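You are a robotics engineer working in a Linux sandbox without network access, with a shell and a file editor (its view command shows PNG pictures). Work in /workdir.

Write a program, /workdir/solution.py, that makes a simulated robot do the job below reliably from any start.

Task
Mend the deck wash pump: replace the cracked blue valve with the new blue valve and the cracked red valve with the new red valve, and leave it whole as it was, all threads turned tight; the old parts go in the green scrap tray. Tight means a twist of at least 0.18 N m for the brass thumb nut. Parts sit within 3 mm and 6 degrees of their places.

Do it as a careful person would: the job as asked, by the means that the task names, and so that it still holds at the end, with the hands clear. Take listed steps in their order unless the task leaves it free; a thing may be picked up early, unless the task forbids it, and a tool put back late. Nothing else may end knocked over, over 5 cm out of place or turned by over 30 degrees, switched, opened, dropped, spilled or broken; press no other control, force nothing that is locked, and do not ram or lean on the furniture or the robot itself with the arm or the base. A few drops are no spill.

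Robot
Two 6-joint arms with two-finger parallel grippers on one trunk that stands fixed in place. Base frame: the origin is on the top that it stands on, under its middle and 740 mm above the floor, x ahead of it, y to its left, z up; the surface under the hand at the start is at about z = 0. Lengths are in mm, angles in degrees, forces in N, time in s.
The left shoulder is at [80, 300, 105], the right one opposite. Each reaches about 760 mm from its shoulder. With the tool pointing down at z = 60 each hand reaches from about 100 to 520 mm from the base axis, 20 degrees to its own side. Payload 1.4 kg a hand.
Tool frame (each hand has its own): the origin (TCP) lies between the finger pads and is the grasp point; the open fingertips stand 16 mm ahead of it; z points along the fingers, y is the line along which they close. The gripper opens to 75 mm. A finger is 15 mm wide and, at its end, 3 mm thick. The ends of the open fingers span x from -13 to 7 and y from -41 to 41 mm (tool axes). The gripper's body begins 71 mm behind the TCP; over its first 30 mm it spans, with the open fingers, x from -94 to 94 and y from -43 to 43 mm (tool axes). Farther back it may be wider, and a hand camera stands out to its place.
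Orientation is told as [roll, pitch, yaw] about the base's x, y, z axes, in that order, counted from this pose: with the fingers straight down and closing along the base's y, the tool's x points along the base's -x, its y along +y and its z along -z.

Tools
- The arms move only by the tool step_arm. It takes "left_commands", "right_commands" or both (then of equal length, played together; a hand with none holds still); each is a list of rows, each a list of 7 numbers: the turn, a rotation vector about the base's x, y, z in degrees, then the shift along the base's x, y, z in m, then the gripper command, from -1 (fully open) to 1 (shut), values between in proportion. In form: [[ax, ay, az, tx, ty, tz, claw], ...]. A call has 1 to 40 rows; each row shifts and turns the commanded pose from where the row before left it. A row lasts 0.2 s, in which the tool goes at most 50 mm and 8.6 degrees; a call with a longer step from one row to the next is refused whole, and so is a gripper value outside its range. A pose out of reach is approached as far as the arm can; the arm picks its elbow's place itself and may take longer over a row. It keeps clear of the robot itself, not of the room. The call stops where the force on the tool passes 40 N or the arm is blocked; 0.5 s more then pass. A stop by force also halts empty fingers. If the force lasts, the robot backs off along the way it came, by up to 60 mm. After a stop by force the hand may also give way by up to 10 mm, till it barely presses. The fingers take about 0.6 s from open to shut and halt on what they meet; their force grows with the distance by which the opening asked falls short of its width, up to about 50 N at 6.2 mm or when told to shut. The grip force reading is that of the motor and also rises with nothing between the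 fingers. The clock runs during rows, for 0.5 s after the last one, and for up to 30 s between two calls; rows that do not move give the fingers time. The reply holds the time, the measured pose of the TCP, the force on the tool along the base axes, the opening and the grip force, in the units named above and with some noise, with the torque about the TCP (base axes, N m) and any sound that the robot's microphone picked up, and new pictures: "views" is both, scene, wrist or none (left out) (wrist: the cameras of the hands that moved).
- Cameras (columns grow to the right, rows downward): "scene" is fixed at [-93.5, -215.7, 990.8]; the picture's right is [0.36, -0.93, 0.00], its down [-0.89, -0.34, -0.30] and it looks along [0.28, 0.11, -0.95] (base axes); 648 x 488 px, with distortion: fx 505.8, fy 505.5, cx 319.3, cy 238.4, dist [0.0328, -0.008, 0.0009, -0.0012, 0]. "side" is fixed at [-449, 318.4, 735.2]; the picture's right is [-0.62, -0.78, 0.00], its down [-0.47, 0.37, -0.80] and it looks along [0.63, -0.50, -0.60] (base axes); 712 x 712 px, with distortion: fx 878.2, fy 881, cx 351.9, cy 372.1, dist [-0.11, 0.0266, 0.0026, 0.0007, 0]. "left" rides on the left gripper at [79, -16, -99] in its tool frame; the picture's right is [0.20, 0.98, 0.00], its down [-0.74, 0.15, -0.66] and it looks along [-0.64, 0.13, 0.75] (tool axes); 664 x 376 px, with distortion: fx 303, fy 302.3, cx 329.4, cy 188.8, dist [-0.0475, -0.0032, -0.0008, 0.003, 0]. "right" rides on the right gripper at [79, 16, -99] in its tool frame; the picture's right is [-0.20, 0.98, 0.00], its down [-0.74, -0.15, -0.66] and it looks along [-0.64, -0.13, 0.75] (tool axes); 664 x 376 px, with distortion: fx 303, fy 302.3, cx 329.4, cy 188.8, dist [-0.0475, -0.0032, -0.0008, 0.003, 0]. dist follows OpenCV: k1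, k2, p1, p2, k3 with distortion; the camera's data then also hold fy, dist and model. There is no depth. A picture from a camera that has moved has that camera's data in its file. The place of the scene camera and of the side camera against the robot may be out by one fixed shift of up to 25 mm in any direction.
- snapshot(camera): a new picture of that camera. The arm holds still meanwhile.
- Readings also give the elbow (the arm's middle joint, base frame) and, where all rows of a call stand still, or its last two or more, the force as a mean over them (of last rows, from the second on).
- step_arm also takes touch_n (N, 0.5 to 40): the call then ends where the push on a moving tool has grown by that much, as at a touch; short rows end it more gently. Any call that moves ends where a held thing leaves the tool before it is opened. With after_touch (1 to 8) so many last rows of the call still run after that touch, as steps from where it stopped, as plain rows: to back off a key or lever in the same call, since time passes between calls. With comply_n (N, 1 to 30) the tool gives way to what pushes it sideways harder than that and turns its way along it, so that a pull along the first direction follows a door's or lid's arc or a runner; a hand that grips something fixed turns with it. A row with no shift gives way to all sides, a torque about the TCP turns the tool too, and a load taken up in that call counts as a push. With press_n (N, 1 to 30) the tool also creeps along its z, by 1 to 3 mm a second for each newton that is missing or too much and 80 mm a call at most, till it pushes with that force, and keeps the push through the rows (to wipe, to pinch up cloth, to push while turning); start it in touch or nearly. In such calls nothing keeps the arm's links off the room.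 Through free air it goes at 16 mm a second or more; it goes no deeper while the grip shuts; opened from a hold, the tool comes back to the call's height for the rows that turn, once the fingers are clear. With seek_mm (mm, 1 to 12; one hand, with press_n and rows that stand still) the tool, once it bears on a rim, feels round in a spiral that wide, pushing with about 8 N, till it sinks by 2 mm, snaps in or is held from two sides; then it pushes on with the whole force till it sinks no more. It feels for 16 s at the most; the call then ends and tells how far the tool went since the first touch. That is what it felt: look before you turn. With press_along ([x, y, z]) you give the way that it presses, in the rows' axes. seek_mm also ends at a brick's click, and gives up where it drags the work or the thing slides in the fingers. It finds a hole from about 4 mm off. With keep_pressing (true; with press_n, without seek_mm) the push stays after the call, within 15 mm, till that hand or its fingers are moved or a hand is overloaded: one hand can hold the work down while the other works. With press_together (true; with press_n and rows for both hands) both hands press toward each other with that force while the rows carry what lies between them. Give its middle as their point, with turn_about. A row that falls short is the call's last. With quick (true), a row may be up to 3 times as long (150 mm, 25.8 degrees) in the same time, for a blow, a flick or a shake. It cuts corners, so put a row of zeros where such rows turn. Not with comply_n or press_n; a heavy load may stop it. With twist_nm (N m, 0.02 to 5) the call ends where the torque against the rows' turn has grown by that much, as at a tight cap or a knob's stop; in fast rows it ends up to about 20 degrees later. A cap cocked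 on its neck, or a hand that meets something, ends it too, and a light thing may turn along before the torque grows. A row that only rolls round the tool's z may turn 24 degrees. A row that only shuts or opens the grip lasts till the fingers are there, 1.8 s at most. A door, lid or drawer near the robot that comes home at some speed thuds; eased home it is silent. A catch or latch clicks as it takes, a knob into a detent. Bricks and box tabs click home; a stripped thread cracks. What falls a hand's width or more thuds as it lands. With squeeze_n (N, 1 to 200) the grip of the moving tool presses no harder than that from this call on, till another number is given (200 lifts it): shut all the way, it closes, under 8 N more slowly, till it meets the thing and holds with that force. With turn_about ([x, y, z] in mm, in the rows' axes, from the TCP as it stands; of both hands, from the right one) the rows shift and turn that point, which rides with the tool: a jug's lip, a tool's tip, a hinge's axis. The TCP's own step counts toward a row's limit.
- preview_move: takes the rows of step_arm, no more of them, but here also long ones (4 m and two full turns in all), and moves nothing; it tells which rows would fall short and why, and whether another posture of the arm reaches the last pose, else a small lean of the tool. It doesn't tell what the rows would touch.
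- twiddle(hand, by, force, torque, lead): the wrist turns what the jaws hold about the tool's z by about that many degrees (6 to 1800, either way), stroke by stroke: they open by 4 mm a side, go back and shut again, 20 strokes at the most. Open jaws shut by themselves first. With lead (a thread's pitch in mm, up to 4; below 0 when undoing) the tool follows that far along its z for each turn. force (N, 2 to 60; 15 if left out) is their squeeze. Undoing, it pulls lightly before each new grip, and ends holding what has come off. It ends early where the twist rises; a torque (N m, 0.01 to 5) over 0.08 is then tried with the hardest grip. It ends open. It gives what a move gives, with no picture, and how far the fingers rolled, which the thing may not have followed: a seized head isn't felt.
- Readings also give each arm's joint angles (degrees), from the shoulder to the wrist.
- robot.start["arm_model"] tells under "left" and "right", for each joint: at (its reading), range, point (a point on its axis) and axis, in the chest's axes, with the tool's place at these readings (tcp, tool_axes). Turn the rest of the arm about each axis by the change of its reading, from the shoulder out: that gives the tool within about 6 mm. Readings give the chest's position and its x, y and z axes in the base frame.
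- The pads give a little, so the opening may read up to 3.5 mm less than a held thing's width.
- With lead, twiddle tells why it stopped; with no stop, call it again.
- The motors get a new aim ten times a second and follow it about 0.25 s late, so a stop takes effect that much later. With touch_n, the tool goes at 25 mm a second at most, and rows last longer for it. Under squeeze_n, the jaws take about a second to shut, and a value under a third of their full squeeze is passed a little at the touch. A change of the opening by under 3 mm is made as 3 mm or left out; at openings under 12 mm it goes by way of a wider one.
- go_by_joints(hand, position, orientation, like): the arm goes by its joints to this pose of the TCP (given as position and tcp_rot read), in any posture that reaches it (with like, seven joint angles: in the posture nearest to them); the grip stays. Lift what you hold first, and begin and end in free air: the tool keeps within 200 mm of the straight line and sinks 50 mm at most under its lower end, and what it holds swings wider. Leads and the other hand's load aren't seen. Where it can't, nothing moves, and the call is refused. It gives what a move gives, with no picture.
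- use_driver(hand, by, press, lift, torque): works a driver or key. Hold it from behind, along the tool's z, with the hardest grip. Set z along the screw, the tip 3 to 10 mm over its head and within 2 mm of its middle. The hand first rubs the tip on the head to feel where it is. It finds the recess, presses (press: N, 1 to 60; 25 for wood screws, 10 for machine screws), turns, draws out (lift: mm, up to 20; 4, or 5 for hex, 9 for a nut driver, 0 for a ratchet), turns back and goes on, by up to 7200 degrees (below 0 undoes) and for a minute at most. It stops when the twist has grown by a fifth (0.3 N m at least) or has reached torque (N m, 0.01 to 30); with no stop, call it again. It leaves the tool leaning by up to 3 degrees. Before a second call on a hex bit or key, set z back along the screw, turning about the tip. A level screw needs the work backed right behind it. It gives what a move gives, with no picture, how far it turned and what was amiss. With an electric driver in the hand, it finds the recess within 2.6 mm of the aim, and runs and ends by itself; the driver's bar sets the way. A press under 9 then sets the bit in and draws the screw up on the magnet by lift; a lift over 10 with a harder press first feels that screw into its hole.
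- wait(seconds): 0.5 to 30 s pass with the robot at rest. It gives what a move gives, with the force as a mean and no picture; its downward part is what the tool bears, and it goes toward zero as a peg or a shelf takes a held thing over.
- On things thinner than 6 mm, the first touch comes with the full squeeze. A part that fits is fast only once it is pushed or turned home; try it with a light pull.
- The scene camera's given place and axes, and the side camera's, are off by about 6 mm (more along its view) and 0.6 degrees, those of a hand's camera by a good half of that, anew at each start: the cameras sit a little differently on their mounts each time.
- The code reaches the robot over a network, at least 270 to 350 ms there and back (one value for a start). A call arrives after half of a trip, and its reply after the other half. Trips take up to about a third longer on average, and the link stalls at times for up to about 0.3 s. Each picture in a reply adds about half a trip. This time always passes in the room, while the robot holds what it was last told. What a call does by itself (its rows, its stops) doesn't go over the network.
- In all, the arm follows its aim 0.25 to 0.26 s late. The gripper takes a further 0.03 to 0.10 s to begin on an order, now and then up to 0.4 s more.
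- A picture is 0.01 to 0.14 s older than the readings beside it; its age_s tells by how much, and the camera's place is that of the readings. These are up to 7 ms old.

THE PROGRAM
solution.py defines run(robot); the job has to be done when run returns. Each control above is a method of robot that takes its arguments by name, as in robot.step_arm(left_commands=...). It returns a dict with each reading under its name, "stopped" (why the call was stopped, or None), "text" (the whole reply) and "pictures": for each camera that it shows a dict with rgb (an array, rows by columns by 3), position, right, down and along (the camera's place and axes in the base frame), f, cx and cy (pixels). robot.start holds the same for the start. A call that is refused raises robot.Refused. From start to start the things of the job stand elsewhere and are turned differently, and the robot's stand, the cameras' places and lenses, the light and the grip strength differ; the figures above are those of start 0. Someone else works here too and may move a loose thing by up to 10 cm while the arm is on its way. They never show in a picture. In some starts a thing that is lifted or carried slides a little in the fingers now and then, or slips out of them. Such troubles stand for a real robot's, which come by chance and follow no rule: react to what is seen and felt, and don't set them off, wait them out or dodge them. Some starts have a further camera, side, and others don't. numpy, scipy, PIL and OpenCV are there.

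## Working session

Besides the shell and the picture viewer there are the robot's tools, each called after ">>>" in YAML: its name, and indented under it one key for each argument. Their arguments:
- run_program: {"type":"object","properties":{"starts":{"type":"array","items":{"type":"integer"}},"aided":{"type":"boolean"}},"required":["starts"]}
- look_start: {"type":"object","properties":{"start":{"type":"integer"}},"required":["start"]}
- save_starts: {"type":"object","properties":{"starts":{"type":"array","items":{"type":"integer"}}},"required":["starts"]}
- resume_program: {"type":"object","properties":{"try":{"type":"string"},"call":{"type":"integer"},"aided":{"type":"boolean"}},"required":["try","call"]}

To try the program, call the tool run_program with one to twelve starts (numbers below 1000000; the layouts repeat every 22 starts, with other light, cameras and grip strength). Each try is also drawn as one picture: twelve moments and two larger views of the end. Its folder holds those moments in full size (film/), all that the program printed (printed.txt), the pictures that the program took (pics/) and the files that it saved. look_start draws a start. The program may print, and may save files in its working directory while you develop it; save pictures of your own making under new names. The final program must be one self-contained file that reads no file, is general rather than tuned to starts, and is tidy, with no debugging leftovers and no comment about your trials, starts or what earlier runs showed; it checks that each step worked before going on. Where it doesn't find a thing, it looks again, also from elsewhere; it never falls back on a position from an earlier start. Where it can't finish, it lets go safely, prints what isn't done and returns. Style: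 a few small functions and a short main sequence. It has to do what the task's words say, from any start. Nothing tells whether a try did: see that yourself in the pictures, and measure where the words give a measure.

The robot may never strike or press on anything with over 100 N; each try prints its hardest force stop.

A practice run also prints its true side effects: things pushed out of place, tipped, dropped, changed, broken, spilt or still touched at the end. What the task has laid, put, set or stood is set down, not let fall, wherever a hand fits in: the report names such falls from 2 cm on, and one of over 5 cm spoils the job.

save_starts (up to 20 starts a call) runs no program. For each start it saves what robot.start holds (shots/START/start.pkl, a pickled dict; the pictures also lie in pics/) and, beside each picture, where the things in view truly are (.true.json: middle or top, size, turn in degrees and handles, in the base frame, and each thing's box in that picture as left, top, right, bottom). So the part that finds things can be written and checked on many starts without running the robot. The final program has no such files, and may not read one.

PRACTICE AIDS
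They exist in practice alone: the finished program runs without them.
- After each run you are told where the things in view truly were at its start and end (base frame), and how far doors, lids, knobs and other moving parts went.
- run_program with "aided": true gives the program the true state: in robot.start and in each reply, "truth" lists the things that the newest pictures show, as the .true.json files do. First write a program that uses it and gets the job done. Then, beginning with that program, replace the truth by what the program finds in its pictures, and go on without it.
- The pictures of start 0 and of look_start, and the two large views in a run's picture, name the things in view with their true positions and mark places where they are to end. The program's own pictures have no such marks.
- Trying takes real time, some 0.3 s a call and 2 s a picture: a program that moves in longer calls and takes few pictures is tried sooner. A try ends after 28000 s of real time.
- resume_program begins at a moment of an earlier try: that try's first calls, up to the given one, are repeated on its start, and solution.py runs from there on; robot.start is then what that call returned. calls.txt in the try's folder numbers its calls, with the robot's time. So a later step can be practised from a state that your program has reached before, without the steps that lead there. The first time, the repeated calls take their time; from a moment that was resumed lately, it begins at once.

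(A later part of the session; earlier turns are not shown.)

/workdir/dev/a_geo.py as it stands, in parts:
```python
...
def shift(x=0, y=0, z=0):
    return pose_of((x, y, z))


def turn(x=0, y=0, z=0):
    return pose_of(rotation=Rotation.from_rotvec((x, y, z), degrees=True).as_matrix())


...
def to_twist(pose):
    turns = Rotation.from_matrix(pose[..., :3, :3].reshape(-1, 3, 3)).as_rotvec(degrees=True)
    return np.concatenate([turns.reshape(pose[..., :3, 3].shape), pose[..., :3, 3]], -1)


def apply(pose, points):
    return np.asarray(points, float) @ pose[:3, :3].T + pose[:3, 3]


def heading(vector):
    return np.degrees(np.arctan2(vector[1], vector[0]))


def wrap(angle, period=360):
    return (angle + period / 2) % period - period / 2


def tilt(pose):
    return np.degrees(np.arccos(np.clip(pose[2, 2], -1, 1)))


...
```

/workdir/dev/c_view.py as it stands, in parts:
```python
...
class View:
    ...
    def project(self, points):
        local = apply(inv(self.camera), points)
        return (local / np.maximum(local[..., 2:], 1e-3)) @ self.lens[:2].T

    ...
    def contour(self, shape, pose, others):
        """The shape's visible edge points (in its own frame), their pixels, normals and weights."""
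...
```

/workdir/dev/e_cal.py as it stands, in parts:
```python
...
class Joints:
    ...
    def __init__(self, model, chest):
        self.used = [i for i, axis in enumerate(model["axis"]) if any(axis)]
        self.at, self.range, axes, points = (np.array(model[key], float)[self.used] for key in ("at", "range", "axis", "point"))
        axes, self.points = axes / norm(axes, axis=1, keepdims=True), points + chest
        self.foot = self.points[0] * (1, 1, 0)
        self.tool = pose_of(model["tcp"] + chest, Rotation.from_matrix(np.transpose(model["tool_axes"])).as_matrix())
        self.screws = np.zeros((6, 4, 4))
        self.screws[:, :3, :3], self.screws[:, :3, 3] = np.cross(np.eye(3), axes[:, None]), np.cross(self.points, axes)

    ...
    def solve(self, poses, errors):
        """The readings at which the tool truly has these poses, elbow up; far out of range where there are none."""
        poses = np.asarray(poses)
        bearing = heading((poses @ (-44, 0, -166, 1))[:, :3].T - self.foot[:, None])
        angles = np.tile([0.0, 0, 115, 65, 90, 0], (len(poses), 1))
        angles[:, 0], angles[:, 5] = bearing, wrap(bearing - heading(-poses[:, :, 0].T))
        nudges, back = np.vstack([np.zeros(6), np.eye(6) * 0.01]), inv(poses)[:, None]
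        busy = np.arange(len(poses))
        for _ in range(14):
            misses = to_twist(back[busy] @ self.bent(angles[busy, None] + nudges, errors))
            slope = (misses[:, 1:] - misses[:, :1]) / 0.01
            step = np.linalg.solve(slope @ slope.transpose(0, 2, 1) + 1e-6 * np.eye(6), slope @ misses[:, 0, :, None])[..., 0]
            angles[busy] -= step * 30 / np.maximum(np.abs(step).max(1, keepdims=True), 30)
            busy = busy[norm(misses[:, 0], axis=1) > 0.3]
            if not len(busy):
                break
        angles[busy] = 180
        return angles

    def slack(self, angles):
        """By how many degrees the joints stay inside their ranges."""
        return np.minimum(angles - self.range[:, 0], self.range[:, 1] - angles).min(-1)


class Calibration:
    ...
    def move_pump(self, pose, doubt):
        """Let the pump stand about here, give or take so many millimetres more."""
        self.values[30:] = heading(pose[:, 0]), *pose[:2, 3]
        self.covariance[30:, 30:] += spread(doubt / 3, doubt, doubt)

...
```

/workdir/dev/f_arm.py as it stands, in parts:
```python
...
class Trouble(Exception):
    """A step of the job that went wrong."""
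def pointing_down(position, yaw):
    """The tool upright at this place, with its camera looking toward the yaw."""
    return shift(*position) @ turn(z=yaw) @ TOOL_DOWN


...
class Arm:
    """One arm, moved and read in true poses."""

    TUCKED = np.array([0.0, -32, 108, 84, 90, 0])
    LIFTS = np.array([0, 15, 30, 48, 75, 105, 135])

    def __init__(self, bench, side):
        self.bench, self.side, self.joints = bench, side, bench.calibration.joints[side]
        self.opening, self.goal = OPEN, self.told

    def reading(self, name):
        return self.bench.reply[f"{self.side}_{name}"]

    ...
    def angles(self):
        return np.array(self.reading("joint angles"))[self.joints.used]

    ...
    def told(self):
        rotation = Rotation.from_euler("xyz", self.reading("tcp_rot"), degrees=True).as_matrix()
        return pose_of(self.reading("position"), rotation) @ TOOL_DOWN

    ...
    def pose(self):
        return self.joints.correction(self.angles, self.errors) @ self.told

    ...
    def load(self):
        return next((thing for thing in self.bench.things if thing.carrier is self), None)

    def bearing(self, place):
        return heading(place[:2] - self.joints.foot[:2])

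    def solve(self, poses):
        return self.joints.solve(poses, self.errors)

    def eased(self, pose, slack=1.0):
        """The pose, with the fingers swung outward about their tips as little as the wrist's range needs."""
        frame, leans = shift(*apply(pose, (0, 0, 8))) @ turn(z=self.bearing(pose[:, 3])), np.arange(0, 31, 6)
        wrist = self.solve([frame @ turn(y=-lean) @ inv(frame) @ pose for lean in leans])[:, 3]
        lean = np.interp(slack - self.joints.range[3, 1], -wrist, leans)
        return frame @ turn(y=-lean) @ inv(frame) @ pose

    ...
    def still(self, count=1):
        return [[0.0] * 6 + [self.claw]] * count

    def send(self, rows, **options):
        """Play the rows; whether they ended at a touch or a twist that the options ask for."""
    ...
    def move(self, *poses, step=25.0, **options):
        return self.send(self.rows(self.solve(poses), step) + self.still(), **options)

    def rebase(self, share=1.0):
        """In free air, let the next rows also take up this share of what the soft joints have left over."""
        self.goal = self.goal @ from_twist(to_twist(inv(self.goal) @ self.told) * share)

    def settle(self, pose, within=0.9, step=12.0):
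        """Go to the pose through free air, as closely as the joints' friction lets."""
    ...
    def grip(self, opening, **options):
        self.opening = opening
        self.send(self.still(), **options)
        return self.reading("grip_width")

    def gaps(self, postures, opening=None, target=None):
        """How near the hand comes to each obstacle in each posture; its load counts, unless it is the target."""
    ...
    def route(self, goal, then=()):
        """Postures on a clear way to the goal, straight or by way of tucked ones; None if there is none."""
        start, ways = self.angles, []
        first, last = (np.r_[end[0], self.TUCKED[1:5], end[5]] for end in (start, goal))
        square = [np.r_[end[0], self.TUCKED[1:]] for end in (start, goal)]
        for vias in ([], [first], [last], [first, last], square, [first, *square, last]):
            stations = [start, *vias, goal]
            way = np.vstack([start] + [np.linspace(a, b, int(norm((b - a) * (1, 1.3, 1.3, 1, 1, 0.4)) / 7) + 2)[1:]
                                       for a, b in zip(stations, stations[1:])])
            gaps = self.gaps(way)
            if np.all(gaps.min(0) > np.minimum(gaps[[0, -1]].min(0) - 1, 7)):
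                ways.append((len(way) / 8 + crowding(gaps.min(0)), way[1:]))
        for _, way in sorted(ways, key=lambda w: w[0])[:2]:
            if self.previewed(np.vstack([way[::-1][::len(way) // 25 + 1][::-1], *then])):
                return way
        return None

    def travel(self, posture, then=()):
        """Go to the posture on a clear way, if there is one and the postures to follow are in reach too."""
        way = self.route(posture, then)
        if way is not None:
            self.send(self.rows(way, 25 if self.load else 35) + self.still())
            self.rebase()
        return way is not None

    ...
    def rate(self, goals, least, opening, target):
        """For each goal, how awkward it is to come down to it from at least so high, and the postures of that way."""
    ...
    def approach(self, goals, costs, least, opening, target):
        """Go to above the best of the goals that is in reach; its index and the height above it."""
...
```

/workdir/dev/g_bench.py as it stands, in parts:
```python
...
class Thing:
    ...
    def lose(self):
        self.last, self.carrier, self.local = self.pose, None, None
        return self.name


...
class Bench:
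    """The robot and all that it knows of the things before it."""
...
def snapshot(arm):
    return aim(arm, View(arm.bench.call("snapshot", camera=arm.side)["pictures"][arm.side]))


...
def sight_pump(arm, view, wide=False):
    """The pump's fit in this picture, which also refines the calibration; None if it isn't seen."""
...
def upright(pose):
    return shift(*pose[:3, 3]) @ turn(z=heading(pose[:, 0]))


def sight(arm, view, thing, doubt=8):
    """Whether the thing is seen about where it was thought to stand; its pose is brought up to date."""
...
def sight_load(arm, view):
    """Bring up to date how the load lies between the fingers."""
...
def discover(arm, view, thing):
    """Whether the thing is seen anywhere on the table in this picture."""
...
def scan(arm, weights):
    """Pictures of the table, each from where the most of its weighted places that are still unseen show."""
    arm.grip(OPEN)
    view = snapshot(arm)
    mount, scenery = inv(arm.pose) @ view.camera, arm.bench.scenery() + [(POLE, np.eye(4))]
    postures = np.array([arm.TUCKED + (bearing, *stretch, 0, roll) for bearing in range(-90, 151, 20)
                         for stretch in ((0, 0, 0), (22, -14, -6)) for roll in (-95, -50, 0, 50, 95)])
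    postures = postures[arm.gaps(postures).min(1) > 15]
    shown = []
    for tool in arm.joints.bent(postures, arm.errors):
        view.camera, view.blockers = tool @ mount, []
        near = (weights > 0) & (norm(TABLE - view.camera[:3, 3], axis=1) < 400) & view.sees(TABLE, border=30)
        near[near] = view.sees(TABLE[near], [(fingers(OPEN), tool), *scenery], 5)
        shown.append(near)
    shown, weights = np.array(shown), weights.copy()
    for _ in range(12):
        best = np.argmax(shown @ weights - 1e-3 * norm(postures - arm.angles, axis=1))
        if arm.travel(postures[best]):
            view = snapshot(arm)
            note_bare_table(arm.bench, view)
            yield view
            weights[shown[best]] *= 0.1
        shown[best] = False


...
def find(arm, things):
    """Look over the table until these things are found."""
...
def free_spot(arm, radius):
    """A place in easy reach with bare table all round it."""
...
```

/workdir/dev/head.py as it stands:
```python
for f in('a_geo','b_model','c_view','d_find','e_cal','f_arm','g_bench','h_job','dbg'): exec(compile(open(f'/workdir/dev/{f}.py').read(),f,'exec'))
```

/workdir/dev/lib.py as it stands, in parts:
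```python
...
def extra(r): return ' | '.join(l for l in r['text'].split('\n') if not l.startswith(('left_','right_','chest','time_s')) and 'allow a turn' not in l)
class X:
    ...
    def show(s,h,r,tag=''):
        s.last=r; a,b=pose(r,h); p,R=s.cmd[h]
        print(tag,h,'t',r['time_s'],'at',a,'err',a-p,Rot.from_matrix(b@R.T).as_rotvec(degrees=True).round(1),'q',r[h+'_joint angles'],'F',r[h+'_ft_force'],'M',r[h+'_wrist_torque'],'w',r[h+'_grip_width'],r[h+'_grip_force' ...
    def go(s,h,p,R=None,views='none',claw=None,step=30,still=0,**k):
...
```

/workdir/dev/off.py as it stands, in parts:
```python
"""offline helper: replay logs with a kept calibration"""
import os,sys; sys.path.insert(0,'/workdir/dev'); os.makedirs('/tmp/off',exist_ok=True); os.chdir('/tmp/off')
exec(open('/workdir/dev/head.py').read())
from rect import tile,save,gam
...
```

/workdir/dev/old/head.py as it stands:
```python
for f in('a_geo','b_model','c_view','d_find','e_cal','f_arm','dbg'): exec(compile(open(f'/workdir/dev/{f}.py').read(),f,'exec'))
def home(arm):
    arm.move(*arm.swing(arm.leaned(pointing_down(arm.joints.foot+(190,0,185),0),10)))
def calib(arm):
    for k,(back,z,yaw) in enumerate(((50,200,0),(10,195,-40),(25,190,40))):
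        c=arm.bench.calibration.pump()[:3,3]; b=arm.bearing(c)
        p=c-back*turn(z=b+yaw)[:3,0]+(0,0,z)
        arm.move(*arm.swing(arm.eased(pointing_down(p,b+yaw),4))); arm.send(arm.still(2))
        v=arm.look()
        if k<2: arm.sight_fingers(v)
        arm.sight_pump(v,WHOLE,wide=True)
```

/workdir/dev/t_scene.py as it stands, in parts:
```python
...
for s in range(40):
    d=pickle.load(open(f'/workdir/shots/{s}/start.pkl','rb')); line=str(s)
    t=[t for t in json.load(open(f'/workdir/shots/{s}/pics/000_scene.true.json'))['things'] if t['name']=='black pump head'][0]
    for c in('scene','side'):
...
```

```bash
cd /workdir/dev; sed -i 's/TUCKED = np.array(\[0.0, -32, 108, 84, 90, 0\])/TUCKED = np.array([0.0, -22, 105, 84, 90, 0])/' f_arm.py; sed -i 's/(22, -14, -6)/(18, -14, 0)/' g_bench.py
cat > h_job.py <<'E'
# ---------------------------------------------------------------- picking up and putting down

YAWS, LEANS = np.arange(0, 360, 15), np.array([0, 12, 24, 36, -12, -24])


def grasps(thing):
    """Tool poses round the thing's upright axis, in its own frame, and how unwelcome each is."""
    poses = [pointing_down((0, 0, thing.grip - 8), yaw) @ turn(y=-lean) @ shift(z=-8) for lean in LEANS for yaw in YAWS]
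    askew = np.abs(wrap(YAWS, 60)) / 10 * (thing.shape is VALVE)
    return np.array(poses), (np.abs(LEANS[:, None]) / (2 if thing.shape is NUT else 8) + askew).ravel()


def headroom(thing, pose):
    """How high the thing has to be lifted from this pose to be clear of what stands round it."""
    return 45 if thing.shape is HEAD or (thing.shape is VALVE and pose[2, 3] > 50) else 15 if pose[2, 3] > 50 else 30


def pick(arm, thing, target):
    """Take the thing up, with a grasp that also serves at the target."""
    poses, costs = grasps(thing)
    later = arm.rate(target @ poses, headroom(thing, target), thing.opening, thing)[0].reshape(len(LEANS), -1)
    if thing.shape is not HEAD or target[2, 3] < 50:
        later[:] = later.min(1, keepdims=True)
    if thing.pose is None:
        find(arm, [thing])
    arm.opening, planned = thing.opening, thing.pose
    index, lift = arm.approach(planned @ poses, costs + np.minimum(later.ravel(), 30), headroom(thing, planned), thing.opening, thing)
    for height in (min(lift, 75), 20):
        arm.settle(shift(z=height) @ shift(*(thing.pose - planned)[:3, 3]) @ planned @ poses[index], 1.5)
        look_at(arm, thing)
        if norm((thing.pose - planned)[:3, 3]) > 15:
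            raise Trouble(f"the {thing.name} is not where it was")
    goal = shift(*(thing.pose - planned)[:3, 3]) @ planned @ poses[index]
    arm.settle(shift(z=16) @ goal)
    close_on(arm, thing, goal)
    arm.move(shift(z=lift) @ goal, step=10)
    arm.rebase()


def look_at(arm, thing):
    """See that the thing still stands where it did, or where it has gone."""
    view = snapshot(arm)
    if thing.carrier is arm.bench.pump:
        sight_pump(arm, view)
    if not sight(arm, view, thing) and not discover(arm, view, thing):
        raise Trouble(f"the {thing.lose()} is not where it was")


def close_on(arm, thing, goal):
    """Come down round the thing and shut the fingers on it."""
    if arm.move(goal, step=4, touch_n=8) and arm.pose[2, 3] > goal[2, 3] + 4:
        arm.move(shift(z=30) @ goal)
        raise Trouble(f"the fingers met something at the {thing.name}")
    if abs(arm.grip(0, squeeze_n=thing.squeeze) - thing.width) > 4:
        arm.grip(thing.opening)
        arm.move(shift(z=30) @ goal)
        raise Trouble(f"the fingers missed the {thing.name}")
    thing.put(thing.pose, arm)
    thing.local[1, 3] -= apply(thing.local, (0, 0, thing.grip - 8))[1]
    sight_load(arm, snapshot(arm))


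def bring(arm, targets, costs):
    """Carry the load to above the best of these poses; that pose and the height above it."""
    thing = arm.load
    sight_load(arm, snapshot(arm))
    index, lift = arm.approach(np.array(targets) @ inv(thing.local), costs, headroom(thing, targets[0]), thing.opening, thing)
    return targets[index], lift


def let_go(arm, carrier, lift):
    thing, here = arm.load, arm.pose
    thing.put(upright(thing.pose), carrier)
    arm.grip(thing.opening)
    arm.rebase()
    arm.move(shift(z=lift) @ here, step=10)
    arm.rebase()


def set_down(arm, place, carrier=None):
    """Stand the load at this place on the table or in the tray."""
    thing = arm.load
    target, lift = bring(arm, [shift(*place) @ turn(z=yaw) for yaw in YAWS], 0)
    sight_load(arm, snapshot(arm))
    goal = target @ inv(thing.local)
    arm.settle(shift(z=8) @ goal, 2)
    arm.move(shift(z=-6) @ goal, step=1.6, touch_n=5)
    log("set down", thing.name, thing.pose[:3, 3] - place)
    if thing.pose[2, 3] > place[2] + 7:
        arm.move(shift(z=lift) @ goal)
        raise Trouble(f"the {thing.name} met something on its way down")
    let_go(arm, carrier, lift)
    look_at(arm, thing)


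def line_up(arm, local, height):
    """Hold the load at this height over a pose on the pump, as seen in one picture of both."""
    thing, pump = arm.load, arm.bench.pump
    for attempt in range(5):
        view = snapshot(arm)
        seen = sight_pump(arm, view)
        if seen is None or not sight_load(arm, view):
            raise Trouble(f"the {thing.name} and the pump cannot both be seen")
        miss = to_twist(inv(seen @ local @ shift(z=height)) @ thing.pose)
        log("line up", thing.name, miss)
        if norm(miss[3:5]) + (abs(miss[2]) if thing.shape is HEAD else 0) < 0.55 and abs(miss[5]) < 2.5:
            break
        arm.settle(seen @ local @ shift(z=height) @ inv(thing.local), 0.5)
    return seen @ local @ inv(thing.local)


def fit_in(arm, home, entry):
    """Put the load into its place on the pump, which it enters so many millimetres above that place."""
    thing, pump = arm.load, arm.bench.pump
    yaws = YAWS if thing.shape is VALVE else [0]
    target, lift = bring(arm, [pump.pose @ home @ turn(z=yaw) for yaw in yaws], 3.0 * (np.array(yaws) % 60 > 0))
    local = inv(pump.pose) @ target
    line_up(arm, local, lift) if lift < entry + 12 else arm.settle(pump.pose @ local @ shift(z=entry + 10) @ inv(thing.local), 2)
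    for attempt in range(3):
        goal = line_up(arm, local, entry + 4)
        here = arm.pose
        down = shift(z=goal[2, 3] - here[2, 3] - 3) @ here
        arm.move(*[shift(z=h) @ down for h in (entry, entry / 2, 0)], step=2, touch_n=6)
        log("fit in", thing.name, to_twist(inv(pump.pose @ local) @ thing.pose))
        if arm.pose[2, 3] > goal[2, 3] + 2.5:
            arm.send(arm.still(3), press_n=8, seek_mm=4, press_along=[0, 0, -1])
            arm.goal = arm.told
            log("sought", thing.name, to_twist(inv(pump.pose @ local) @ thing.pose))
        if arm.pose[2, 3] < goal[2, 3] + 2.5:
            let_go(arm, pump, lift)
            look_at(arm, thing)
            log("fitted", thing.name, to_twist(inv(home) @ thing.local))
            return
        arm.move(shift(z=entry + 4) @ goal, step=3)
        arm.rebase()
    raise Trouble(f"the {thing.name} does not go into its place")


# ---------------------------------------------------------------- the nuts

SWEEP, PITCH = 120, 1.0


def over_stud(arm, nut, height, roll):
    """The tool round the nut's stud, set for a nut that stands so high over its home."""
    place = apply(arm.bench.pump.pose @ nut.home, (0, 0, nut.grip + height))
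    return arm.eased(pointing_down(place, arm.bearing(place) + roll))


def stroke(arm, nut, heights, rolls, step=22):
    """Rows that roll the tool round the stud."""
    shares = np.linspace(0, 1, int(abs(rolls[1] - rolls[0]) / step) + 2)[1:]
    poses = [over_stud(arm, nut, np.interp(t, (0, 1), heights), np.interp(t, (0, 1), rolls)) for t in shares]
    return arm.rows(arm.solve(poses), turning=24)


def wind_back(arm, nut, height, roll):
    """Open the fingers and roll back for the next stroke."""
    rows = arm.rows(arm.solve([over_stud(arm, nut, height, -roll)])) + arm.still()
    arm.opening = 36
    arm.send(rows + arm.still() + stroke(arm, nut, (height, height), (-roll, roll)) + arm.still())
    arm.goal[2, 3] = arm.told[2, 3]
    arm.rebase(0.3)
    arm.opening = 0


def comes_off(arm, nut, height, roll):
    """Whether the gripped nut follows a light pull."""
    for pull, limit in ((3.5, -3.5), (6.5, -5)):
        arm.move(over_stud(arm, nut, height + pull, roll), step=1.8)
        if arm.reading("ft_force")[2] < limit:
            return False
    return True


def unscrew(arm, nut):
    """Turn the nut off its stud and hold it above."""
    arm.opening = nut.opening
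    if not arm.travel(arm.solve([over_stud(arm, nut, 25, -SWEEP)])[0]):
        raise Trouble(f"the {arm.side} hand finds no way to the nut")
    for height in (25, 14):
        arm.settle(over_stud(arm, nut, height, -SWEEP), 1.5)
        if sight_pump(arm, snapshot(arm)) is None:
            raise Trouble("the pump is not where it was")
    arm.settle(over_stud(arm, nut, 1, -SWEEP))
    arm.opening = 0
    for count in range(16):
        low, high = 1 + PITCH * 2 * SWEEP / 360 * np.array([count, count + 1])
        arm.send(arm.still() + stroke(arm, nut, (low, high), (-SWEEP, SWEEP)) + arm.still(), squeeze_n=nut.squeeze)
        nut.local = nut.home @ shift(z=high - 1)
        if count >= 7 and comes_off(arm, nut, high, SWEEP):
            nut.put(nut.pose @ shift(z=6), arm)
            arm.move(over_stud(arm, nut, high + 22, SWEEP), step=5)
            arm.rebase()
            return
        wind_back(arm, nut, high, -SWEEP)
    raise Trouble("the nut does not come off")


def screw_on(arm, nut):
    """Start the held nut on its stud and turn it tight."""
    pump = arm.bench.pump
    entry = STUD_TOP - HEAD_TOP
    if not arm.travel(arm.solve([over_stud(arm, nut, entry + 18, SWEEP)])[0]):
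        raise Trouble(f"the {arm.side} hand finds no way to the stud")
    arm.settle(over_stud(arm, nut, entry + 10, SWEEP), 2)
    local = nut.home @ turn(z=heading((inv(pump.pose) @ nut.pose)[:, 0]))
    goal = line_up(arm, local, entry + 3)
    arm.move(shift(z=goal[2, 3] - arm.pose[2, 3] + entry - 5) @ arm.pose, step=1.2, touch_n=4)
    height = arm.pose[2, 3] - HEAD_TOP - nut.grip
    log("on stud", to_twist(inv(pump.pose @ local) @ nut.pose), height)
    view = snapshot(arm); sight_pump(arm, view); sight_load(arm, view)
    log("on stud", to_twist(inv(pump.pose @ local) @ nut.pose), height)
    for count in range(3):
        arm.send(stroke(arm, nut, (height - 0.5, height - 1.2), (SWEEP, -SWEEP)) + arm.still())
        log("first stroke", arm.pose[2, 3] - HEAD_TOP - nut.grip - height)
        if not comes_off(arm, nut, height - 0.7, -SWEEP):
            break
        arm.send(stroke(arm, nut, (height + 5, height + 5), (-SWEEP, SWEEP)) + arm.still())
        arm.move(over_stud(arm, nut, height - 1, SWEEP), step=1.5)
    else:
        raise Trouble("the nut does not take the thread")
    nut.put(pump.pose @ nut.home @ shift(z=entry - 2), pump)
    height -= 0.7
    for count in range(14):
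        wind_back(arm, nut, height, SWEEP)
        low = max(height - PITCH * 2 * SWEEP / 360, 0)
        if arm.send(arm.still() + stroke(arm, nut, (height, low), (SWEEP, -SWEEP)) + arm.still(), squeeze_n=nut.squeeze, twist_nm=0.12):
            break
        height = low
    else:
        raise Trouble("the nut does not draw tight")
    nut.local = nut.home
    for attempt in range(4):
        arm.grip(36)
        arm.rebase()
        roll = wrap(heading(-arm.pose[:, 0]) - arm.bearing(nut.pose[:, 3]))
        arm.send(stroke(arm, nut, (height, 0.5), (roll, 30)) + arm.still())
        arm.settle(over_stud(arm, nut, 0.5, 30))
        arm.grip(0, squeeze_n=45)
        arm.send(arm.still(3))
        idle = arm.reading("wrist_torque")[2]
        for roll in range(24, -40, -6):
            arm.move(over_stud(arm, nut, 0.5, roll))
            if arm.reading("wrist_torque")[2] > 0.33:
                arm.grip(nut.opening)
                arm.rebase()
                arm.move(over_stud(arm, nut, 28, roll), step=10)
                arm.rebase()
                return
    raise Trouble("the nut does not draw tight")


# ---------------------------------------------------------------- the job

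def persist(step, *arguments):
    """Do a step, taking it up again from where things then stand if it goes wrong."""
    for attempt in range(5):
        try:
            return step(*arguments)
        except Trouble as trouble:
            log("TROUBLE", trouble)
            last = trouble
    raise last


def take_off_nut(arm, nut):
    spot = free_spot(arm, 50)
    if nut.carrier is arm.bench.pump:
        unscrew(arm, nut)
    if arm.load:
        set_down(arm, spot)


def take_off_head(arm, head):
    spot = free_spot(arm, 95)
    if head.carrier is arm.bench.pump:
        pick(arm, head, shift(*spot))
    if arm.load:
        set_down(arm, spot)


def scrap(arm, valve):
    tray = arm.bench.tray
    place = apply(tray.pose, (valve.home[0, 3], 0, TRAY_FLOOR))
    if not arm.load:
        pick(arm, valve, shift(*place))
    set_down(arm, place, tray)


def mount(arm, thing, home, entry):
    if not arm.load:
        pick(arm, thing, arm.bench.pump.pose @ home)
    fit_in(arm, home, entry)


def put_on_nut(arm, nut):
    if not arm.load:
        pick(arm, nut, arm.bench.pump.pose @ nut.home)
    screw_on(arm, nut)


def steps(b):
    left, right = b.left, b.right
    return [(get_bearings, b), (find, right, [b.tray, *b.new]),
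            (take_off_nut, right, b.nuts[1]), (right.tuck,), (take_off_nut, left, b.nuts[0]), (take_off_head, left, b.head), (left.tuck,),
            (scrap, right, b.old[0]), (mount, right, b.new[0], b.old[0].home, 10),
            (scrap, right, b.old[1]), (mount, right, b.new[1], b.old[1].home, 10), (right.tuck,),
            (mount, left, b.head, b.head.home, 29), (put_on_nut, left, b.nuts[0]), (left.tuck,), (put_on_nut, right, b.nuts[1]), (right.tuck,)]
E
cat > dbg.py <<'E'
import sys; sys.path.insert(0,'/workdir/dev')
import lib,pickle,os,time,traceback
np.set_printoptions(precision=2,suppress=True,linewidth=200)
LOG=open('out.txt','w',buffering=1); NCALL=[0]; NPIC=[0]; T0=time.time(); TRUTH=[None]
def log(*a): print(*a,file=LOG)
class Rec:
    def __init__(s,robot): s.r=robot; s.start=robot.start; s.Refused=robot.Refused; s.f=open('log.pkl','wb'); s.put('start',{},robot.start)
    def put(s,n,k,r): pickle.dump((n,k,r),s.f); s.f.flush()
    def __getattr__(s,n):
        def f(**k):
            r=getattr(s.r,n)(**k); s.put(n,k,r); NCALL[0]+=1
            if r.get('truth') and n=='snapshot': TRUTH[0]=r['truth']
            h=k.get('hand') or ('left' if 'left_commands' in k else 'right'); o={a:b for a,b in k.items() if 'commands' not in a and a!='hand'}
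            if n=='preview_move':
                if 'short' in r['text']: log(f"  #{NCALL[0]} preview {len(k[h+'_commands'])}",r['text'][22:150])
            elif n!='snapshot' and h+'_position' in r: log(f"  #{NCALL[0]} {n[:4]} {h[0]} {len(k.get(h+'_commands',[]))} {o or ''} t{r['time_s']} p{r[h+'_position']} F{r[h+'_ft_force']} Mz {r[h+'_wrist_torque'][2]} w{r[h+'_grip_width']}",lib.extra(r).replace('the force on the tool changed by as much as was asked; the commanded pose now lies on the row\'s line, as far along as the tool got','TOUCH')[:330])
            return r
        return f
def DEBUG(view,text,*items,thing=None,pose=None,marks=None):
    if thing is not None and TRUTH[0]:
        c=apply(pose,(0,0,thing.height/2)); t=[t for t in TRUTH[0] if thing.name in t['name'] and 'centre' in t]
        if t: t=min(t,key=lambda t:norm(t['centre']-c)); text+=f" true {t['centre']} y{t['yaw']:.0f} t{t['tilt']} err {(c-t['centre']).round(1)}"
    NPIC[0]+=1; log(f'[d{NPIC[0]:03d} #{NCALL[0]}]',text); os.makedirs('dbg',exist_ok=True); s=2
    im=cv2.resize((255*(view.rgb/255.)**.75).astype(np.uint8),None,fx=s,fy=s,interpolation=cv2.INTER_CUBIC)
    dot=lambda u,v,c,r=10: cv2.circle(im,(int(round(((u+.5)*s-.5)*16)),int(round(((v+.5)*s-.5)*16))),r,c,-1,cv2.LINE_AA,4)
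    for k,(sh,po) in enumerate(items[:1]):
        for u,v in view.contour(sh,po,items[1:])[1]: dot(u,v,(0,255,0))
    if marks:
        for (u,v),ok in zip(view.project(marks[0]),marks[1]): dot(u,v,(0,200,0) if ok else (255,0,0),30)
    cv2.imwrite(f'dbg/d{NPIC[0]:03d}.jpg',im[...,::-1],[cv2.IMWRITE_JPEG_QUALITY,85])
def keep(b,k):
    C={id(None):None,id(b.pump):'pump',id(b.tray):'tray',id(b.left):'left',id(b.right):'right'}
    pickle.dump(dict(step=k,call=NCALL[0],time=b.reply['time_s'],cal=(b.calibration.values,b.calibration.covariance),model=b.reply['arm_model'],arms=[(a.opening,a.goal) for a in b.arms],bare=b.bare,
        things=[(C[id(t.carrier)],t.local,t.last) for t in b.things]),open(f'state{k}.pkl','wb')); log('KEEP',k,'at call',NCALL[0],'t',b.reply['time_s'],'real',round(time.time()-T0),'cpu',round(time.process_time()))
def restore(path,robot):
    d=pickle.load(open(path,'rb')); robot.start['arm_model']=d['model']; b=Bench(robot); b.calibration.values,b.calibration.covariance=d['cal']; b.bare=d['bare']
    for a,(o,g) in zip(b.arms,d['arms']): a.opening,a.goal=o,g
    for t,(c,l,la) in zip(b.things,d['things']): t.carrier,t.local,t.last=c and getattr(b,c),l,la
    return b,d['step']
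def dev_run(robot,state=None,last=99):
    robot=Rec(robot); b,first=restore(state,robot) if state else (Bench(robot),0)
    try:
        for k,s in list(enumerate(steps(b)))[first:last]:
            keep(b,k); log('STEP',k,s[0].__name__); persist(*s)
        keep(b,k+1); print('done')
    except Exception: log(traceback.format_exc()); print('FAILED step',k,traceback.format_exc()[-150:])
E
cat > t_plan.py <<'E'
import os; os.chdir('/tmp/off'); exec(open('/workdir/dev/head.py').read())
import json,glob
class F:
    def preview_move(s,**k): return {'text':''}
for s in range(22):
    F.start=pickle.load(open(f'/workdir/shots/{s}/start.pkl','rb')); b=Bench(F()); a=b.right; th={}
    for f in glob.glob(f'/workdir/shots/{s}/pics/*.true.json'):
        for t in json.load(open(f))['things']:
            if 'centre' in t: th[t['name']]=shift(*t['centre'][:2])@turn(z=t['yaw'])
    b.calibration.move_pump(th['black pump head'],1); b.tray.put(th['green scrap tray'])
    b.head.lose(); [n.lose() for n in b.nuts]
    for v in b.new:
        if v.name in th: v.put(th[v.name])
    b.reply['right_joint angles']=np.insert(a.TUCKED,2,0); b.reply['right_grip_width']=30
    line=f'{s}'
    for v,o in zip(b.new,b.old):
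        if v.pose is None: continue
        t0=time.time(); poses,costs=grasps(v); o.lose()
        later=a.rate(b.pump.pose@o.home@poses,45,30,v)[0].reshape(6,-1).min(1)
        aw,lines=a.rate(v.pose@poses,30,30,v); tot=aw+costs+np.repeat(np.minimum(later,30),24); i=tot.argmin(); g=a.gaps(lines[i],30,v).min(0); t1=time.time()
        r=a.route(lines[i][0])
        line+=f' | {v.pose[:2,3]} n{np.isfinite(tot).sum()} lean {LEANS[i//24]} J6 {lines[i][-1][5]:.0f} lift {a.LIFTS[len(lines[i])-1]} cost {tot[i]:.1f} env {g[1:-6].min():.0f} own {g[-6:].min():.0f} later {np.isfinite(later)*1} route {r is not None and len(r)} {t1-t0:.1f} {time.time()-t1:.1f}'
    print(line)
E
python3 t_plan.py
```

```text
0 | [   1. -126.] n64 lean 12 J6 -40 lift 135 cost 8.7 env 39 own 19 later [1 1 1 1 1 1] route 18 1.3 0.1 | [ 63. -74.] n25 lean 0 J6 23 lift 135 cost 10.6 env 12 own 9 later [1 1 1 1 1 1] route 13 0.9 0.1
1 | [  55. -108.] n43 lean 24 J6 66 lift 135 cost 11.2 env 17 own 21 later [1 1 1 1 1 1] route 16 1.0 0.1 | [ 166. -163.] n52 lean 0 J6 61 lift 105 cost 9.2 env 12 own 49 later [1 1 1 1 1 1] route 8 0.9 0.1
2 | [   6. -152.] n66 lean 12 J6 47 lift 135 cost 8.3 env 39 own 23 later [1 1 1 1 1 1] route 16 0.9 0.1 | [  94. -155.] n57 lean 0 J6 -75 lift 105 cost 8.2 env 30 own 28 later [1 1 1 1 1 1] route 15 0.8 0.1
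3 | [  30. -169.] n50 lean 0 J6 -41 lift 105 cost 10.0 env 45 own 17 later [1 1 1 1 1 1] route 17 1.0 0.1 | [ 125. -158.] n52 lean 0 J6 50 lift 105 cost 6.9 env 12 own 34 later [1 1 1 1 1 1] route 9 0.9 0.1
4 | [ 176. -230.] n50 lean 12 J6 44 lift 135 cost 11.1 env 30 own 7 later [1 1 1 1 1 1] route 6 0.8 0.0 | [ 127. -169.] n54 lean 0 J6 -77 lift 105 cost 8.4 env 10 own 27 later [1 1 1 1 1 1] route 13 0.9 0.1
5 | [ 51. -96.] n44 lean 24 J6 49 lift 135 cost 12.9 env 20 own 19 later [0 1 1 1 1 1] route 15 0.9 0.1 | [ 100. -109.] n56 lean 0 J6 76 lift 105 cost 9.2 env 16 own 23 later [1 1 1 1 1 1] route 11 0.9 0.1
6 | [ -92. -104.] n71 lean 12 J6 -14 lift 135 cost 7.9 env 74 own 20 later [1 1 1 1 1 1] route 23 0.9 0.1 | [  76. -133.] n49 lean 12 J6 -56 lift 135 cost 8.1 env 21 own 25 later [1 1 1 1 1 1] route 13 0.9 0.1
7 | [  10. -167.] n61 lean 12 J6 93 lift 75 cost 9.5 env 38 own 28 later [1 1 1 1 1 1] route 18 0.9 0.1 | [  95. -164.] n50 lean 0 J6 -79 lift 105 cost 7.1 env 17 own 23 later [1 1 1 1 1 1] route 15 0.9 0.1
8 | [ 61. -87.] n32 lean 24 J6 35 lift 135 cost 12.4 env 18 own 19 later [1 1 1 1 1 1] route 15 1.0 0.1 | [  99. -190.] n17 lean 0 J6 76 lift 75 cost 13.0 env 45 own 1 later [1 1 1 1 1 1] route 11 0.8 0.1
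9 | [   6. -154.] n66 lean 12 J6 91 lift 105 cost 8.7 env 45 own 39 later [1 1 1 1 1 1] route 17 0.9 0.1 | [ 118. -123.] n44 lean 0 J6 -100 lift 105 cost 12.7 env 7 own 34 later [1 1 1 1 1 1] route 14 0.8 0.1
10 | [  -5. -163.] n69 lean 12 J6 -92 lift 105 cost 8.7 env 54 own 37 later [0 1 1 1 1 1] route 19 0.8 0.1 | [  69. -124.] n61 lean 12 J6 82 lift 105 cost 8.1 env 25 own 34 later [1 1 1 1 1 1] route 14 0.7 0.1
11 | [ 49. -79.] n17 lean 36 J6 71 lift 135 cost 16.1 env 18 own 14 later [1 1 1 1 1 1] route 18 0.8 0.1 | [  87. -175.] n38 lean 0 J6 -75 lift 75 cost 9.4 env 15 own 9 later [1 1 1 1 1 1] route 16 0.8 0.1
12 | [  -1. -150.] n67 lean 12 J6 -64 lift 135 cost 8.7 env 19 own 31 later [1 1 1 1 1 1] route 17 0.9 0.1 | [  75. -167.] n44 lean 0 J6 -75 lift 105 cost 7.6 env 30 own 15 later [1 1 1 1 1 1] route 16 0.8 0.1
13 | [  49. -168.] n42 lean 12 J6 100 lift 75 cost 10.4 env 25 own 17 later [1 1 1 1 1 1] route 16 0.9 0.1 | [ 40. -70.] n7 lean -24 J6 -101 lift 135 cost 18.8 env 32 own 4 later [1 1 1 1 1 1] route 20 0.9 0.1
14 | [  81. -139.] n52 lean 12 J6 -54 lift 135 cost 11.3 env 25 own 20 later [1 1 1 1 1 1] route 13 0.9 0.1 | [ 108. -183.] n42 lean 0 J6 79 lift 75 cost 9.3 env 25 own 11 later [1 1 1 1 1 1] route 10 0.8 0.1
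15 | [ 117. -250.] n0 lean 0 J6 99 lift 0 cost inf env 50 own -44 later [1 1 1 1 1 1] route False 0.7 0.1 | [  27. -167.] n55 lean 0 J6 -57 lift 105 cost 7.1 env 49 own 13 later [1 1 1 1 1 1] route 18 0.8 0.1
16 | [ -22. -182.] n63 lean 12 J6 -49 lift 135 cost 9.1 env 61 own 14 later [0 1 1 1 1 1] route 19 0.8 0.1 | [  68. -149.] n62 lean 0 J6 48 lift 105 cost 7.9 env 18 own 30 later [1 1 1 1 1 1] route 12 0.7 0.1
17 | [-70. -85.] n52 lean 12 J6 -1 lift 48 cost 9.8 env 55 own 18 later [1 1 1 1 1 1] route False 0.9 0.1 | [  30. -135.] n40 lean 0 J6 -51 lift 105 cost 7.8 env 24 own 26 later [1 1 1 1 1 1] route 20 0.8 0.1
18 | [-18. -84.] n32 lean 36 J6 40 lift 135 cost 16.3 env 39 own 9 later [1 1 1 1 1 1] route 19 0.9 0.1 | [  59. -154.] n54 lean 0 J6 -74 lift 105 cost 6.7 env 31 own 25 later [1 1 1 1 1 1] route 17 0.8 0.1
19 | [ -61. -136.] n77 lean 12 J6 -62 lift 135 cost 8.1 env 51 own 40 later [1 1 1 1 1 1] route 25 0.8 0.1 | [  46. -176.] n33 lean 0 J6 83 lift 75 cost 11.1 env 10 own 8 later [1 1 1 1 1 1] route 14 0.8 0.1
20 | [ -46. -161.] n80 lean 12 J6 -50 lift 135 cost 7.4 env 46 own 43 later [1 1 1 1 1 1] route 19 0.9 0.1 | [  98. -152.] n51 lean 0 J6 -56 lift 105 cost 9.3 env 8 own 26 later [1 1 1 1 1 1] route 14 0.8 0.1
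21 | [  13. -188.] n37 lean 0 J6 -38 lift 105 cost 12.4 env 64 own 6 later [1 1 1 1 1 1] route 19 0.8 0.1 | [ 120. -224.] n1 lean -24 J6 27 lift 75 cost 23.1 env 7 own 6 later [1 1 1 1 1 1] route 9 0.8 0.0
```

```bash
cd /workdir; cat > solution.py <<'E'
exec(open('/workdir/dev/head.py').read())
def run(robot):
    dev_run(robot,last=2)
E
```

```text
(no output)
```

>>> run_program:
  starts: [0,2]
  aided: true

```text
start 0: the program ran to its end; ended at 80 s after 35 calls; force stops 0; side effects: none; picture: runs/013_start0/film.png
truly, at the start (base frame, mm): deck wash pump middle [199.0, -50.0, 65.0], turned -107.0 degrees; new blue valve middle [1.0, -126.0, 13.0], turned -89.0 degrees; new red valve middle [63.0, -74.0, 13.0], turned -58.0 degrees; black pump head middle [201.0, -50.0, 120.0], turned -107.0 degrees; brass thumb nut middle [218.0, 5.0, 130.0], turned -107.0 degrees; brass thumb nut middle [184.0, -106.0, 130.0], turned -107.0 degrees; green scrap tray top [241.0, -246.0, 4.0], turned 109.0 degrees; green scrap tray middle [241.0, -246.0, 13.0], turned -71.0 degrees; pump leaflet middle [467.0, -85.0, 133.0], turned -75.0 degrees; brown plug middle [342.0, -523.0, 7.0], turned 0.0 degrees; purple plug middle [256.0, -523.0, 7.0], turned 0.0 degrees; orange plug middle [299.0, -547.0, 7.0], turned 0.0 degrees; grey plug middle [213.0, -547.0, 7.0], turned 0.0 degrees
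truly, at the end (base frame, mm): deck wash pump middle [199.0, -50.0, 65.0], turned -107.0 degrees; new blue valve middle [1.0, -126.0, 13.0], turned -89.0 degrees; new red valve middle [63.0, -74.0, 13.0], turned -58.0 degrees; black pump head middle [201.0, -50.0, 120.0], turned -107.0 degrees; brass thumb nut middle [218.0, 5.0, 130.0], turned -107.0 degrees; brass thumb nut middle [184.0, -106.0, 130.0], turned -107.0 degrees; green scrap tray top [241.0, -246.0, 4.0], turned 109.0 degrees; green scrap tray middle [241.0, -246.0, 13.0], turned -71.0 degrees; purple plug middle [256.0, -523.0, 7.0], turned 0.0 degrees; grey plug middle [213.0, -547.0, 7.0], turned 0.0 degrees; brown plug middle [342.0, -523.0, 7.0], turned 0.0 degrees; orange plug middle [299.0, -547.0, 7.0], turned 0.0 degrees; pump leaflet middle [467.0, -85.0, 133.0], turned -75.0 degrees
FAILED step 0 , line 158, in route
  File "f_arm", line 141, in previewed
  File "f_arm", line 66, in rows
<run_path>.Trouble: the left arm does not reach that far

start 2: the program ran to its end; ended at 78 s after 35 calls; force stops 0; side effects: none; picture: runs/013_start2/film.png
truly, at the start (base frame, mm): deck wash pump middle [165.0, -8.0, 65.0], turned -108.0 degrees; new blue valve middle [6.0, -152.0, 13.0], turned -59.0 degrees; new red valve middle [94.0, -155.0, 13.0], turned -72.0 degrees; black pump head middle [168.0, -9.0, 120.0], turned -108.0 degrees; brass thumb nut middle [185.0, 46.0, 130.0], turned -108.0 degrees; brass thumb nut middle [150.0, -64.0, 130.0], turned -108.0 degrees; green scrap tray top [181.0, -183.0, 4.0], turned 90.0 degrees; green scrap tray middle [181.0, -183.0, 13.0], turned -90.0 degrees; pump leaflet middle [402.0, -96.0, 133.0], turned -78.0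 degrees; brown plug middle [292.0, -523.0, 7.0], turned 0.0 degrees; purple plug middle [206.0, -523.0, 7.0], turned 0.0 degrees; orange plug middle [249.0, -547.0, 7.0], turned 0.0 degrees; grey plug middle [163.0, -547.0, 7.0], turned 0.0 degrees
truly, at the end (base frame, mm): deck wash pump middle [165.0, -8.0, 65.0], turned -108.0 degrees; new blue valve middle [6.0, -152.0, 13.0], turned -59.0 degrees; new red valve middle [94.0, -155.0, 13.0], turned -72.0 degrees; black pump head middle [168.0, -9.0, 120.0], turned -108.0 degrees; brass thumb nut middle [185.0, 46.0, 130.0], turned -108.0 degrees; brass thumb nut middle [150.0, -64.0, 130.0], turned -108.0 degrees; green scrap tray top [181.0, -183.0, 4.0], turned 90.0 degrees; green scrap tray middle [181.0, -183.0, 13.0], turned -90.0 degrees; pump leaflet middle [402.0, -96.0, 133.0], turned -78.0 degrees; purple plug middle [206.0, -523.0, 7.0], turned 0.0 degrees; brown plug middle [292.0, -523.0, 7.0], turned 0.0 degrees; orange plug middle [249.0, -547.0, 7.0], turned 0.0 degrees; grey plug middle [163.0, -547.0, 7.0], turned 0.0 degrees
FAILED step 0 , line 158, in route
  File "f_arm", line 141, in previewed
  File "f_arm", line 66, in rows
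<run_path>.Trouble: the left arm does not reach that far
```

```bash
cd /workdir; head -12 runs/013_start0/out.txt | cut -c1-200; cat > /tmp/a.py <<'E'
import os; os.chdir('/tmp/off'); exec(open('/workdir/dev/head.py').read())
st=pickle.load(open('/workdir/shots/0/start.pkl','rb'))
class F: start=st
b=Bench(F)
for a in b.arms:
  for r,z,br in((340,205,-60),(340,150,-60),(240,205,60)):
    p=a.joints.foot+turn(z=br)[:3,0]*r+z*UP
    for roll in(0,45):
        T=a.eased(pointing_down(p,br+roll),4); print(a.side,r,z,a.solve([T]),180-tilt(T))
print(st['arm_model']['left'])
E
python3 /tmp/a.py
```

```text
KEEP 0 at call 0 t 0.0 real 0 cpu 1
STEP 0 get_bearings
  #1 step r 8  t2.4 p[229.2, -299.7, 196.8] F[-0.1, 0.8, 0.7] Mz -0.02 w75.0 
  #2 step l 8  t4.8 p[232.2, 297.9, 196.1] F[0.9, -0.2, 1.3] Mz 0.03 w75.0 
  #6 step l 15  t12.2 p[173.4, -6.9, 205.5] F[-1.0, 1.5, -1.1] Mz 0.01 w75.0 
[d001 #7] fingers 0.86
[d002 #7] pump left 0.49 260 [ -0.39  -5.74   0.97 -15.81 -34.77  -0.95]
TROUBLE the left arm does not reach that far
  #8 step r 8  t18.2 p[227.0, -300.5, 193.8] F[-0.5, -0.2, -0.5] Mz 0.0 w75.0 
  #9 step l 15  t22.1 p[232.4, 299.8, 195.8] F[0.5, 0.1, 1.3] Mz 0.0 w75.0 
  #13 step l 14  t28.7 p[176.1, 13.6, 200.6] F[-1.0, 1.7, -1.6] Mz -0.01 w75.0 
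[d003 #14] fingers 0.89
right 340 205 [[-60.    15.51  67.33  83.98  90.    -0.01]] 13.046930186846623
right 340 205 [[-54.68  13.7   70.24  84.    91.1  -39.8 ]] 11.969720488355449
right 340 150 [[-60.    23.34  70.07  83.97  90.    -0.01]] 2.4771839317626814
right 340 150 [[-55.15  21.46  72.93  83.98  90.13 -40.15]] 1.4906046971818796
right 240 205 [[60.   -4.94 90.05 84.   90.   -0.01]] 10.991746583558097
right 240 205 [[ 67.45  -7.11  92.54  84.    91.39 -37.69]] 10.767537038871438
left 340 205 [[60.   15.51 67.32 83.98 90.   -0.  ]] 13.051583599488424
left 340 205 [[54.68 13.7  70.25 84.   88.9  39.79]] 11.969559852946986
left 340 150 [[60.   23.34 70.07 83.97 90.   -0.  ]] 2.481967547966235
left 340 150 [[55.14 21.46 72.94 83.98 89.88 40.15]] 1.4910855910100338
left 240 205 [[-60.01  -4.93  90.04  84.    90.    -0.  ]] 10.997717007224793
left 240 205 [[ -67.46   -7.12   92.54   84.     88.61 -322.33]] 10.772889536560683
{'at': [0.23, 24.87, 0.0, 72.49, 82.76, 89.65, 0.53], 'range': [[-148.0, 173.0], [-88.0, 118.0], [0.0, 0.0], [2.0, 175.0], [-88.0, 88.0], [2.0, 178.0], [-118.0, 118.0]], 'point': [[60.0, 300.0, -40.9], [80.0, 299.9, 0.0], [80.0, 299.9, 0.0], [191.0, 299.5, 239.6], [441.7, 298.4, 267.7], [481.0, 298.3, 193.6], [441.5, 298.3, 158.4]], 'axis': [[0.0, 0.0, -1.0], [0.004, 1.0, 0.0], [0.0, 0.0, 0.0], [0.004, 1.0, 0.0], [0.004, 1.0, 0.0], [1.0, -0.004, -0.0019], [0.0019, 0.0061, 1.0]], 'slides': [False, False, False, False, False, False, False], 'tcp': [397.2, 297.2, 27.5], 'tool_axes': [[-1.0, -0.0052, 0.002], [-0.0052, 1.0, -0.0061], [-0.0019, -0.0061, -1.0]]}
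```

```bash
cd /workdir; python3 - <<'E'
s=open('dev/e_cal.py').read()
s=s.replace("        self.foot = self.points[0] * (1, 1, 0)\n","        self.foot, self.sense = self.points[0] * (1, 1, 0), axes[0, 2]\n")
s=s.replace("angles[:, 0], angles[:, 5] = bearing, wrap(bearing - heading(-poses[:, :, 0].T))","angles[:, 0], angles[:, 5] = self.sense * bearing, self.sense * wrap(bearing - heading(-poses[:, :, 0].T))")
open('dev/e_cal.py','w').write(s)
s=open('dev/f_arm.py').read()
s=s.replace("        start, ways = self.angles, []\n","        if self.joints.slack(goal) < 0:\n            return None\n        start, ways = self.angles, []\n")
open('dev/f_arm.py','w').write(s)
E
python3 /tmp/a.py | head -12 | tail -6; sed -i 's/last=2/last=7/' solution.py
```

```text
left 340 205 [[60.   15.51 67.32 83.98 90.   -0.  ]] 13.051581516417798
left 340 205 [[54.68 13.7  70.25 84.   88.9  39.79]] 11.969559402373193
left 340 150 [[60.   23.34 70.07 83.97 90.   -0.  ]] 2.4819876504576257
left 340 150 [[55.14 21.46 72.94 83.98 89.88 40.15]] 1.4910860618724655
left 240 205 [[-60.01  -4.93  90.04  84.    90.    -0.  ]] 10.997717825650682
left 240 205 [[-67.46  -7.12  92.54  84.    88.61  37.67]] 10.772910766917278
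```

>>> run_program:
  starts: [0,2]
  aided: true

```text
start 0: the program ran to its end; ended at 151 s after 62 calls; force stops 0; side effects: pump nut1 is still touched; picture: runs/014_start0/film.png
truly, at the start (base frame, mm): deck wash pump middle [199.0, -50.0, 65.0], turned -107.0 degrees; new blue valve middle [1.0, -126.0, 13.0], turned -89.0 degrees; new red valve middle [63.0, -74.0, 13.0], turned -58.0 degrees; black pump head middle [201.0, -50.0, 120.0], turned -107.0 degrees; brass thumb nut middle [218.0, 5.0, 130.0], turned -107.0 degrees; brass thumb nut middle [184.0, -106.0, 130.0], turned -107.0 degrees; green scrap tray top [241.0, -246.0, 4.0], turned 109.0 degrees; green scrap tray middle [241.0, -246.0, 13.0], turned -71.0 degrees; pump leaflet middle [467.0, -85.0, 133.0], turned -75.0 degrees; brown plug middle [342.0, -523.0, 7.0], turned 0.0 degrees; purple plug middle [256.0, -523.0, 7.0], turned 0.0 degrees; orange plug middle [299.0, -547.0, 7.0], turned 0.0 degrees; grey plug middle [213.0, -547.0, 7.0], turned 0.0 degrees
truly, at the end (base frame, mm): deck wash pump middle [199.0, -50.0, 65.0], turned -107.0 degrees; new blue valve middle [1.0, -126.0, 13.0], turned -89.0 degrees; new red valve middle [63.0, -74.0, 13.0], turned -58.0 degrees; black pump head middle [201.0, -50.0, 121.0], turned -106.0 degrees; brass thumb nut middle [218.0, 5.0, 130.0], turned -107.0 degrees; brass thumb nut middle [184.0, -107.0, 156.0], turned -114.0 degrees; green scrap tray top [241.0, -246.0, 4.0], turned 109.0 degrees; green scrap tray middle [241.0, -246.0, 13.0], turned -71.0 degrees; pump leaflet middle [467.0, -85.0, 133.0], turned -75.0 degrees
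FAILED step 2 le "h_job", line 83, in set_down
  File "h_job", line 67, in bring
  File "f_arm", line 191, in approach
TypeError: 'int' object is not subscriptable

start 2: the program ran to its end; ended at 156 s after 64 calls; force stops 0; side effects: pump nut1 is still touched; picture: runs/014_start2/film.png
truly, at the start (base frame, mm): deck wash pump middle [165.0, -8.0, 65.0], turned -108.0 degrees; new blue valve middle [6.0, -152.0, 13.0], turned -59.0 degrees; new red valve middle [94.0, -155.0, 13.0], turned -72.0 degrees; black pump head middle [168.0, -9.0, 120.0], turned -108.0 degrees; brass thumb nut middle [185.0, 46.0, 130.0], turned -108.0 degrees; brass thumb nut middle [150.0, -64.0, 130.0], turned -108.0 degrees; green scrap tray top [181.0, -183.0, 4.0], turned 90.0 degrees; green scrap tray middle [181.0, -183.0, 13.0], turned -90.0 degrees; pump leaflet middle [402.0, -96.0, 133.0], turned -78.0 degrees; brown plug middle [292.0, -523.0, 7.0], turned 0.0 degrees; purple plug middle [206.0, -523.0, 7.0], turned 0.0 degrees; orange plug middle [249.0, -547.0, 7.0], turned 0.0 degrees; grey plug middle [163.0, -547.0, 7.0], turned 0.0 degrees
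truly, at the end (base frame, mm): deck wash pump middle [165.0, -8.0, 65.0], turned -107.0 degrees; new blue valve middle [6.0, -152.0, 13.0], turned -59.0 degrees; new red valve middle [94.0, -155.0, 13.0], turned -72.0 degrees; black pump head middle [168.0, -9.0, 121.0], turned -107.0 degrees; brass thumb nut middle [185.0, 46.0, 130.0], turned -107.0 degrees; brass thumb nut middle [150.0, -65.0, 157.0], turned -111.0 degrees; green scrap tray top [181.0, -183.0, 4.0], turned 90.0 degrees; green scrap tray middle [181.0, -183.0, 13.0], turned -90.0 degrees; pump leaflet middle [402.0, -96.0, 133.0], turned -78.0 degrees
FAILED step 2 le "h_job", line 83, in set_down
  File "h_job", line 67, in bring
  File "f_arm", line 191, in approach
TypeError: 'int' object is not subscriptable
```

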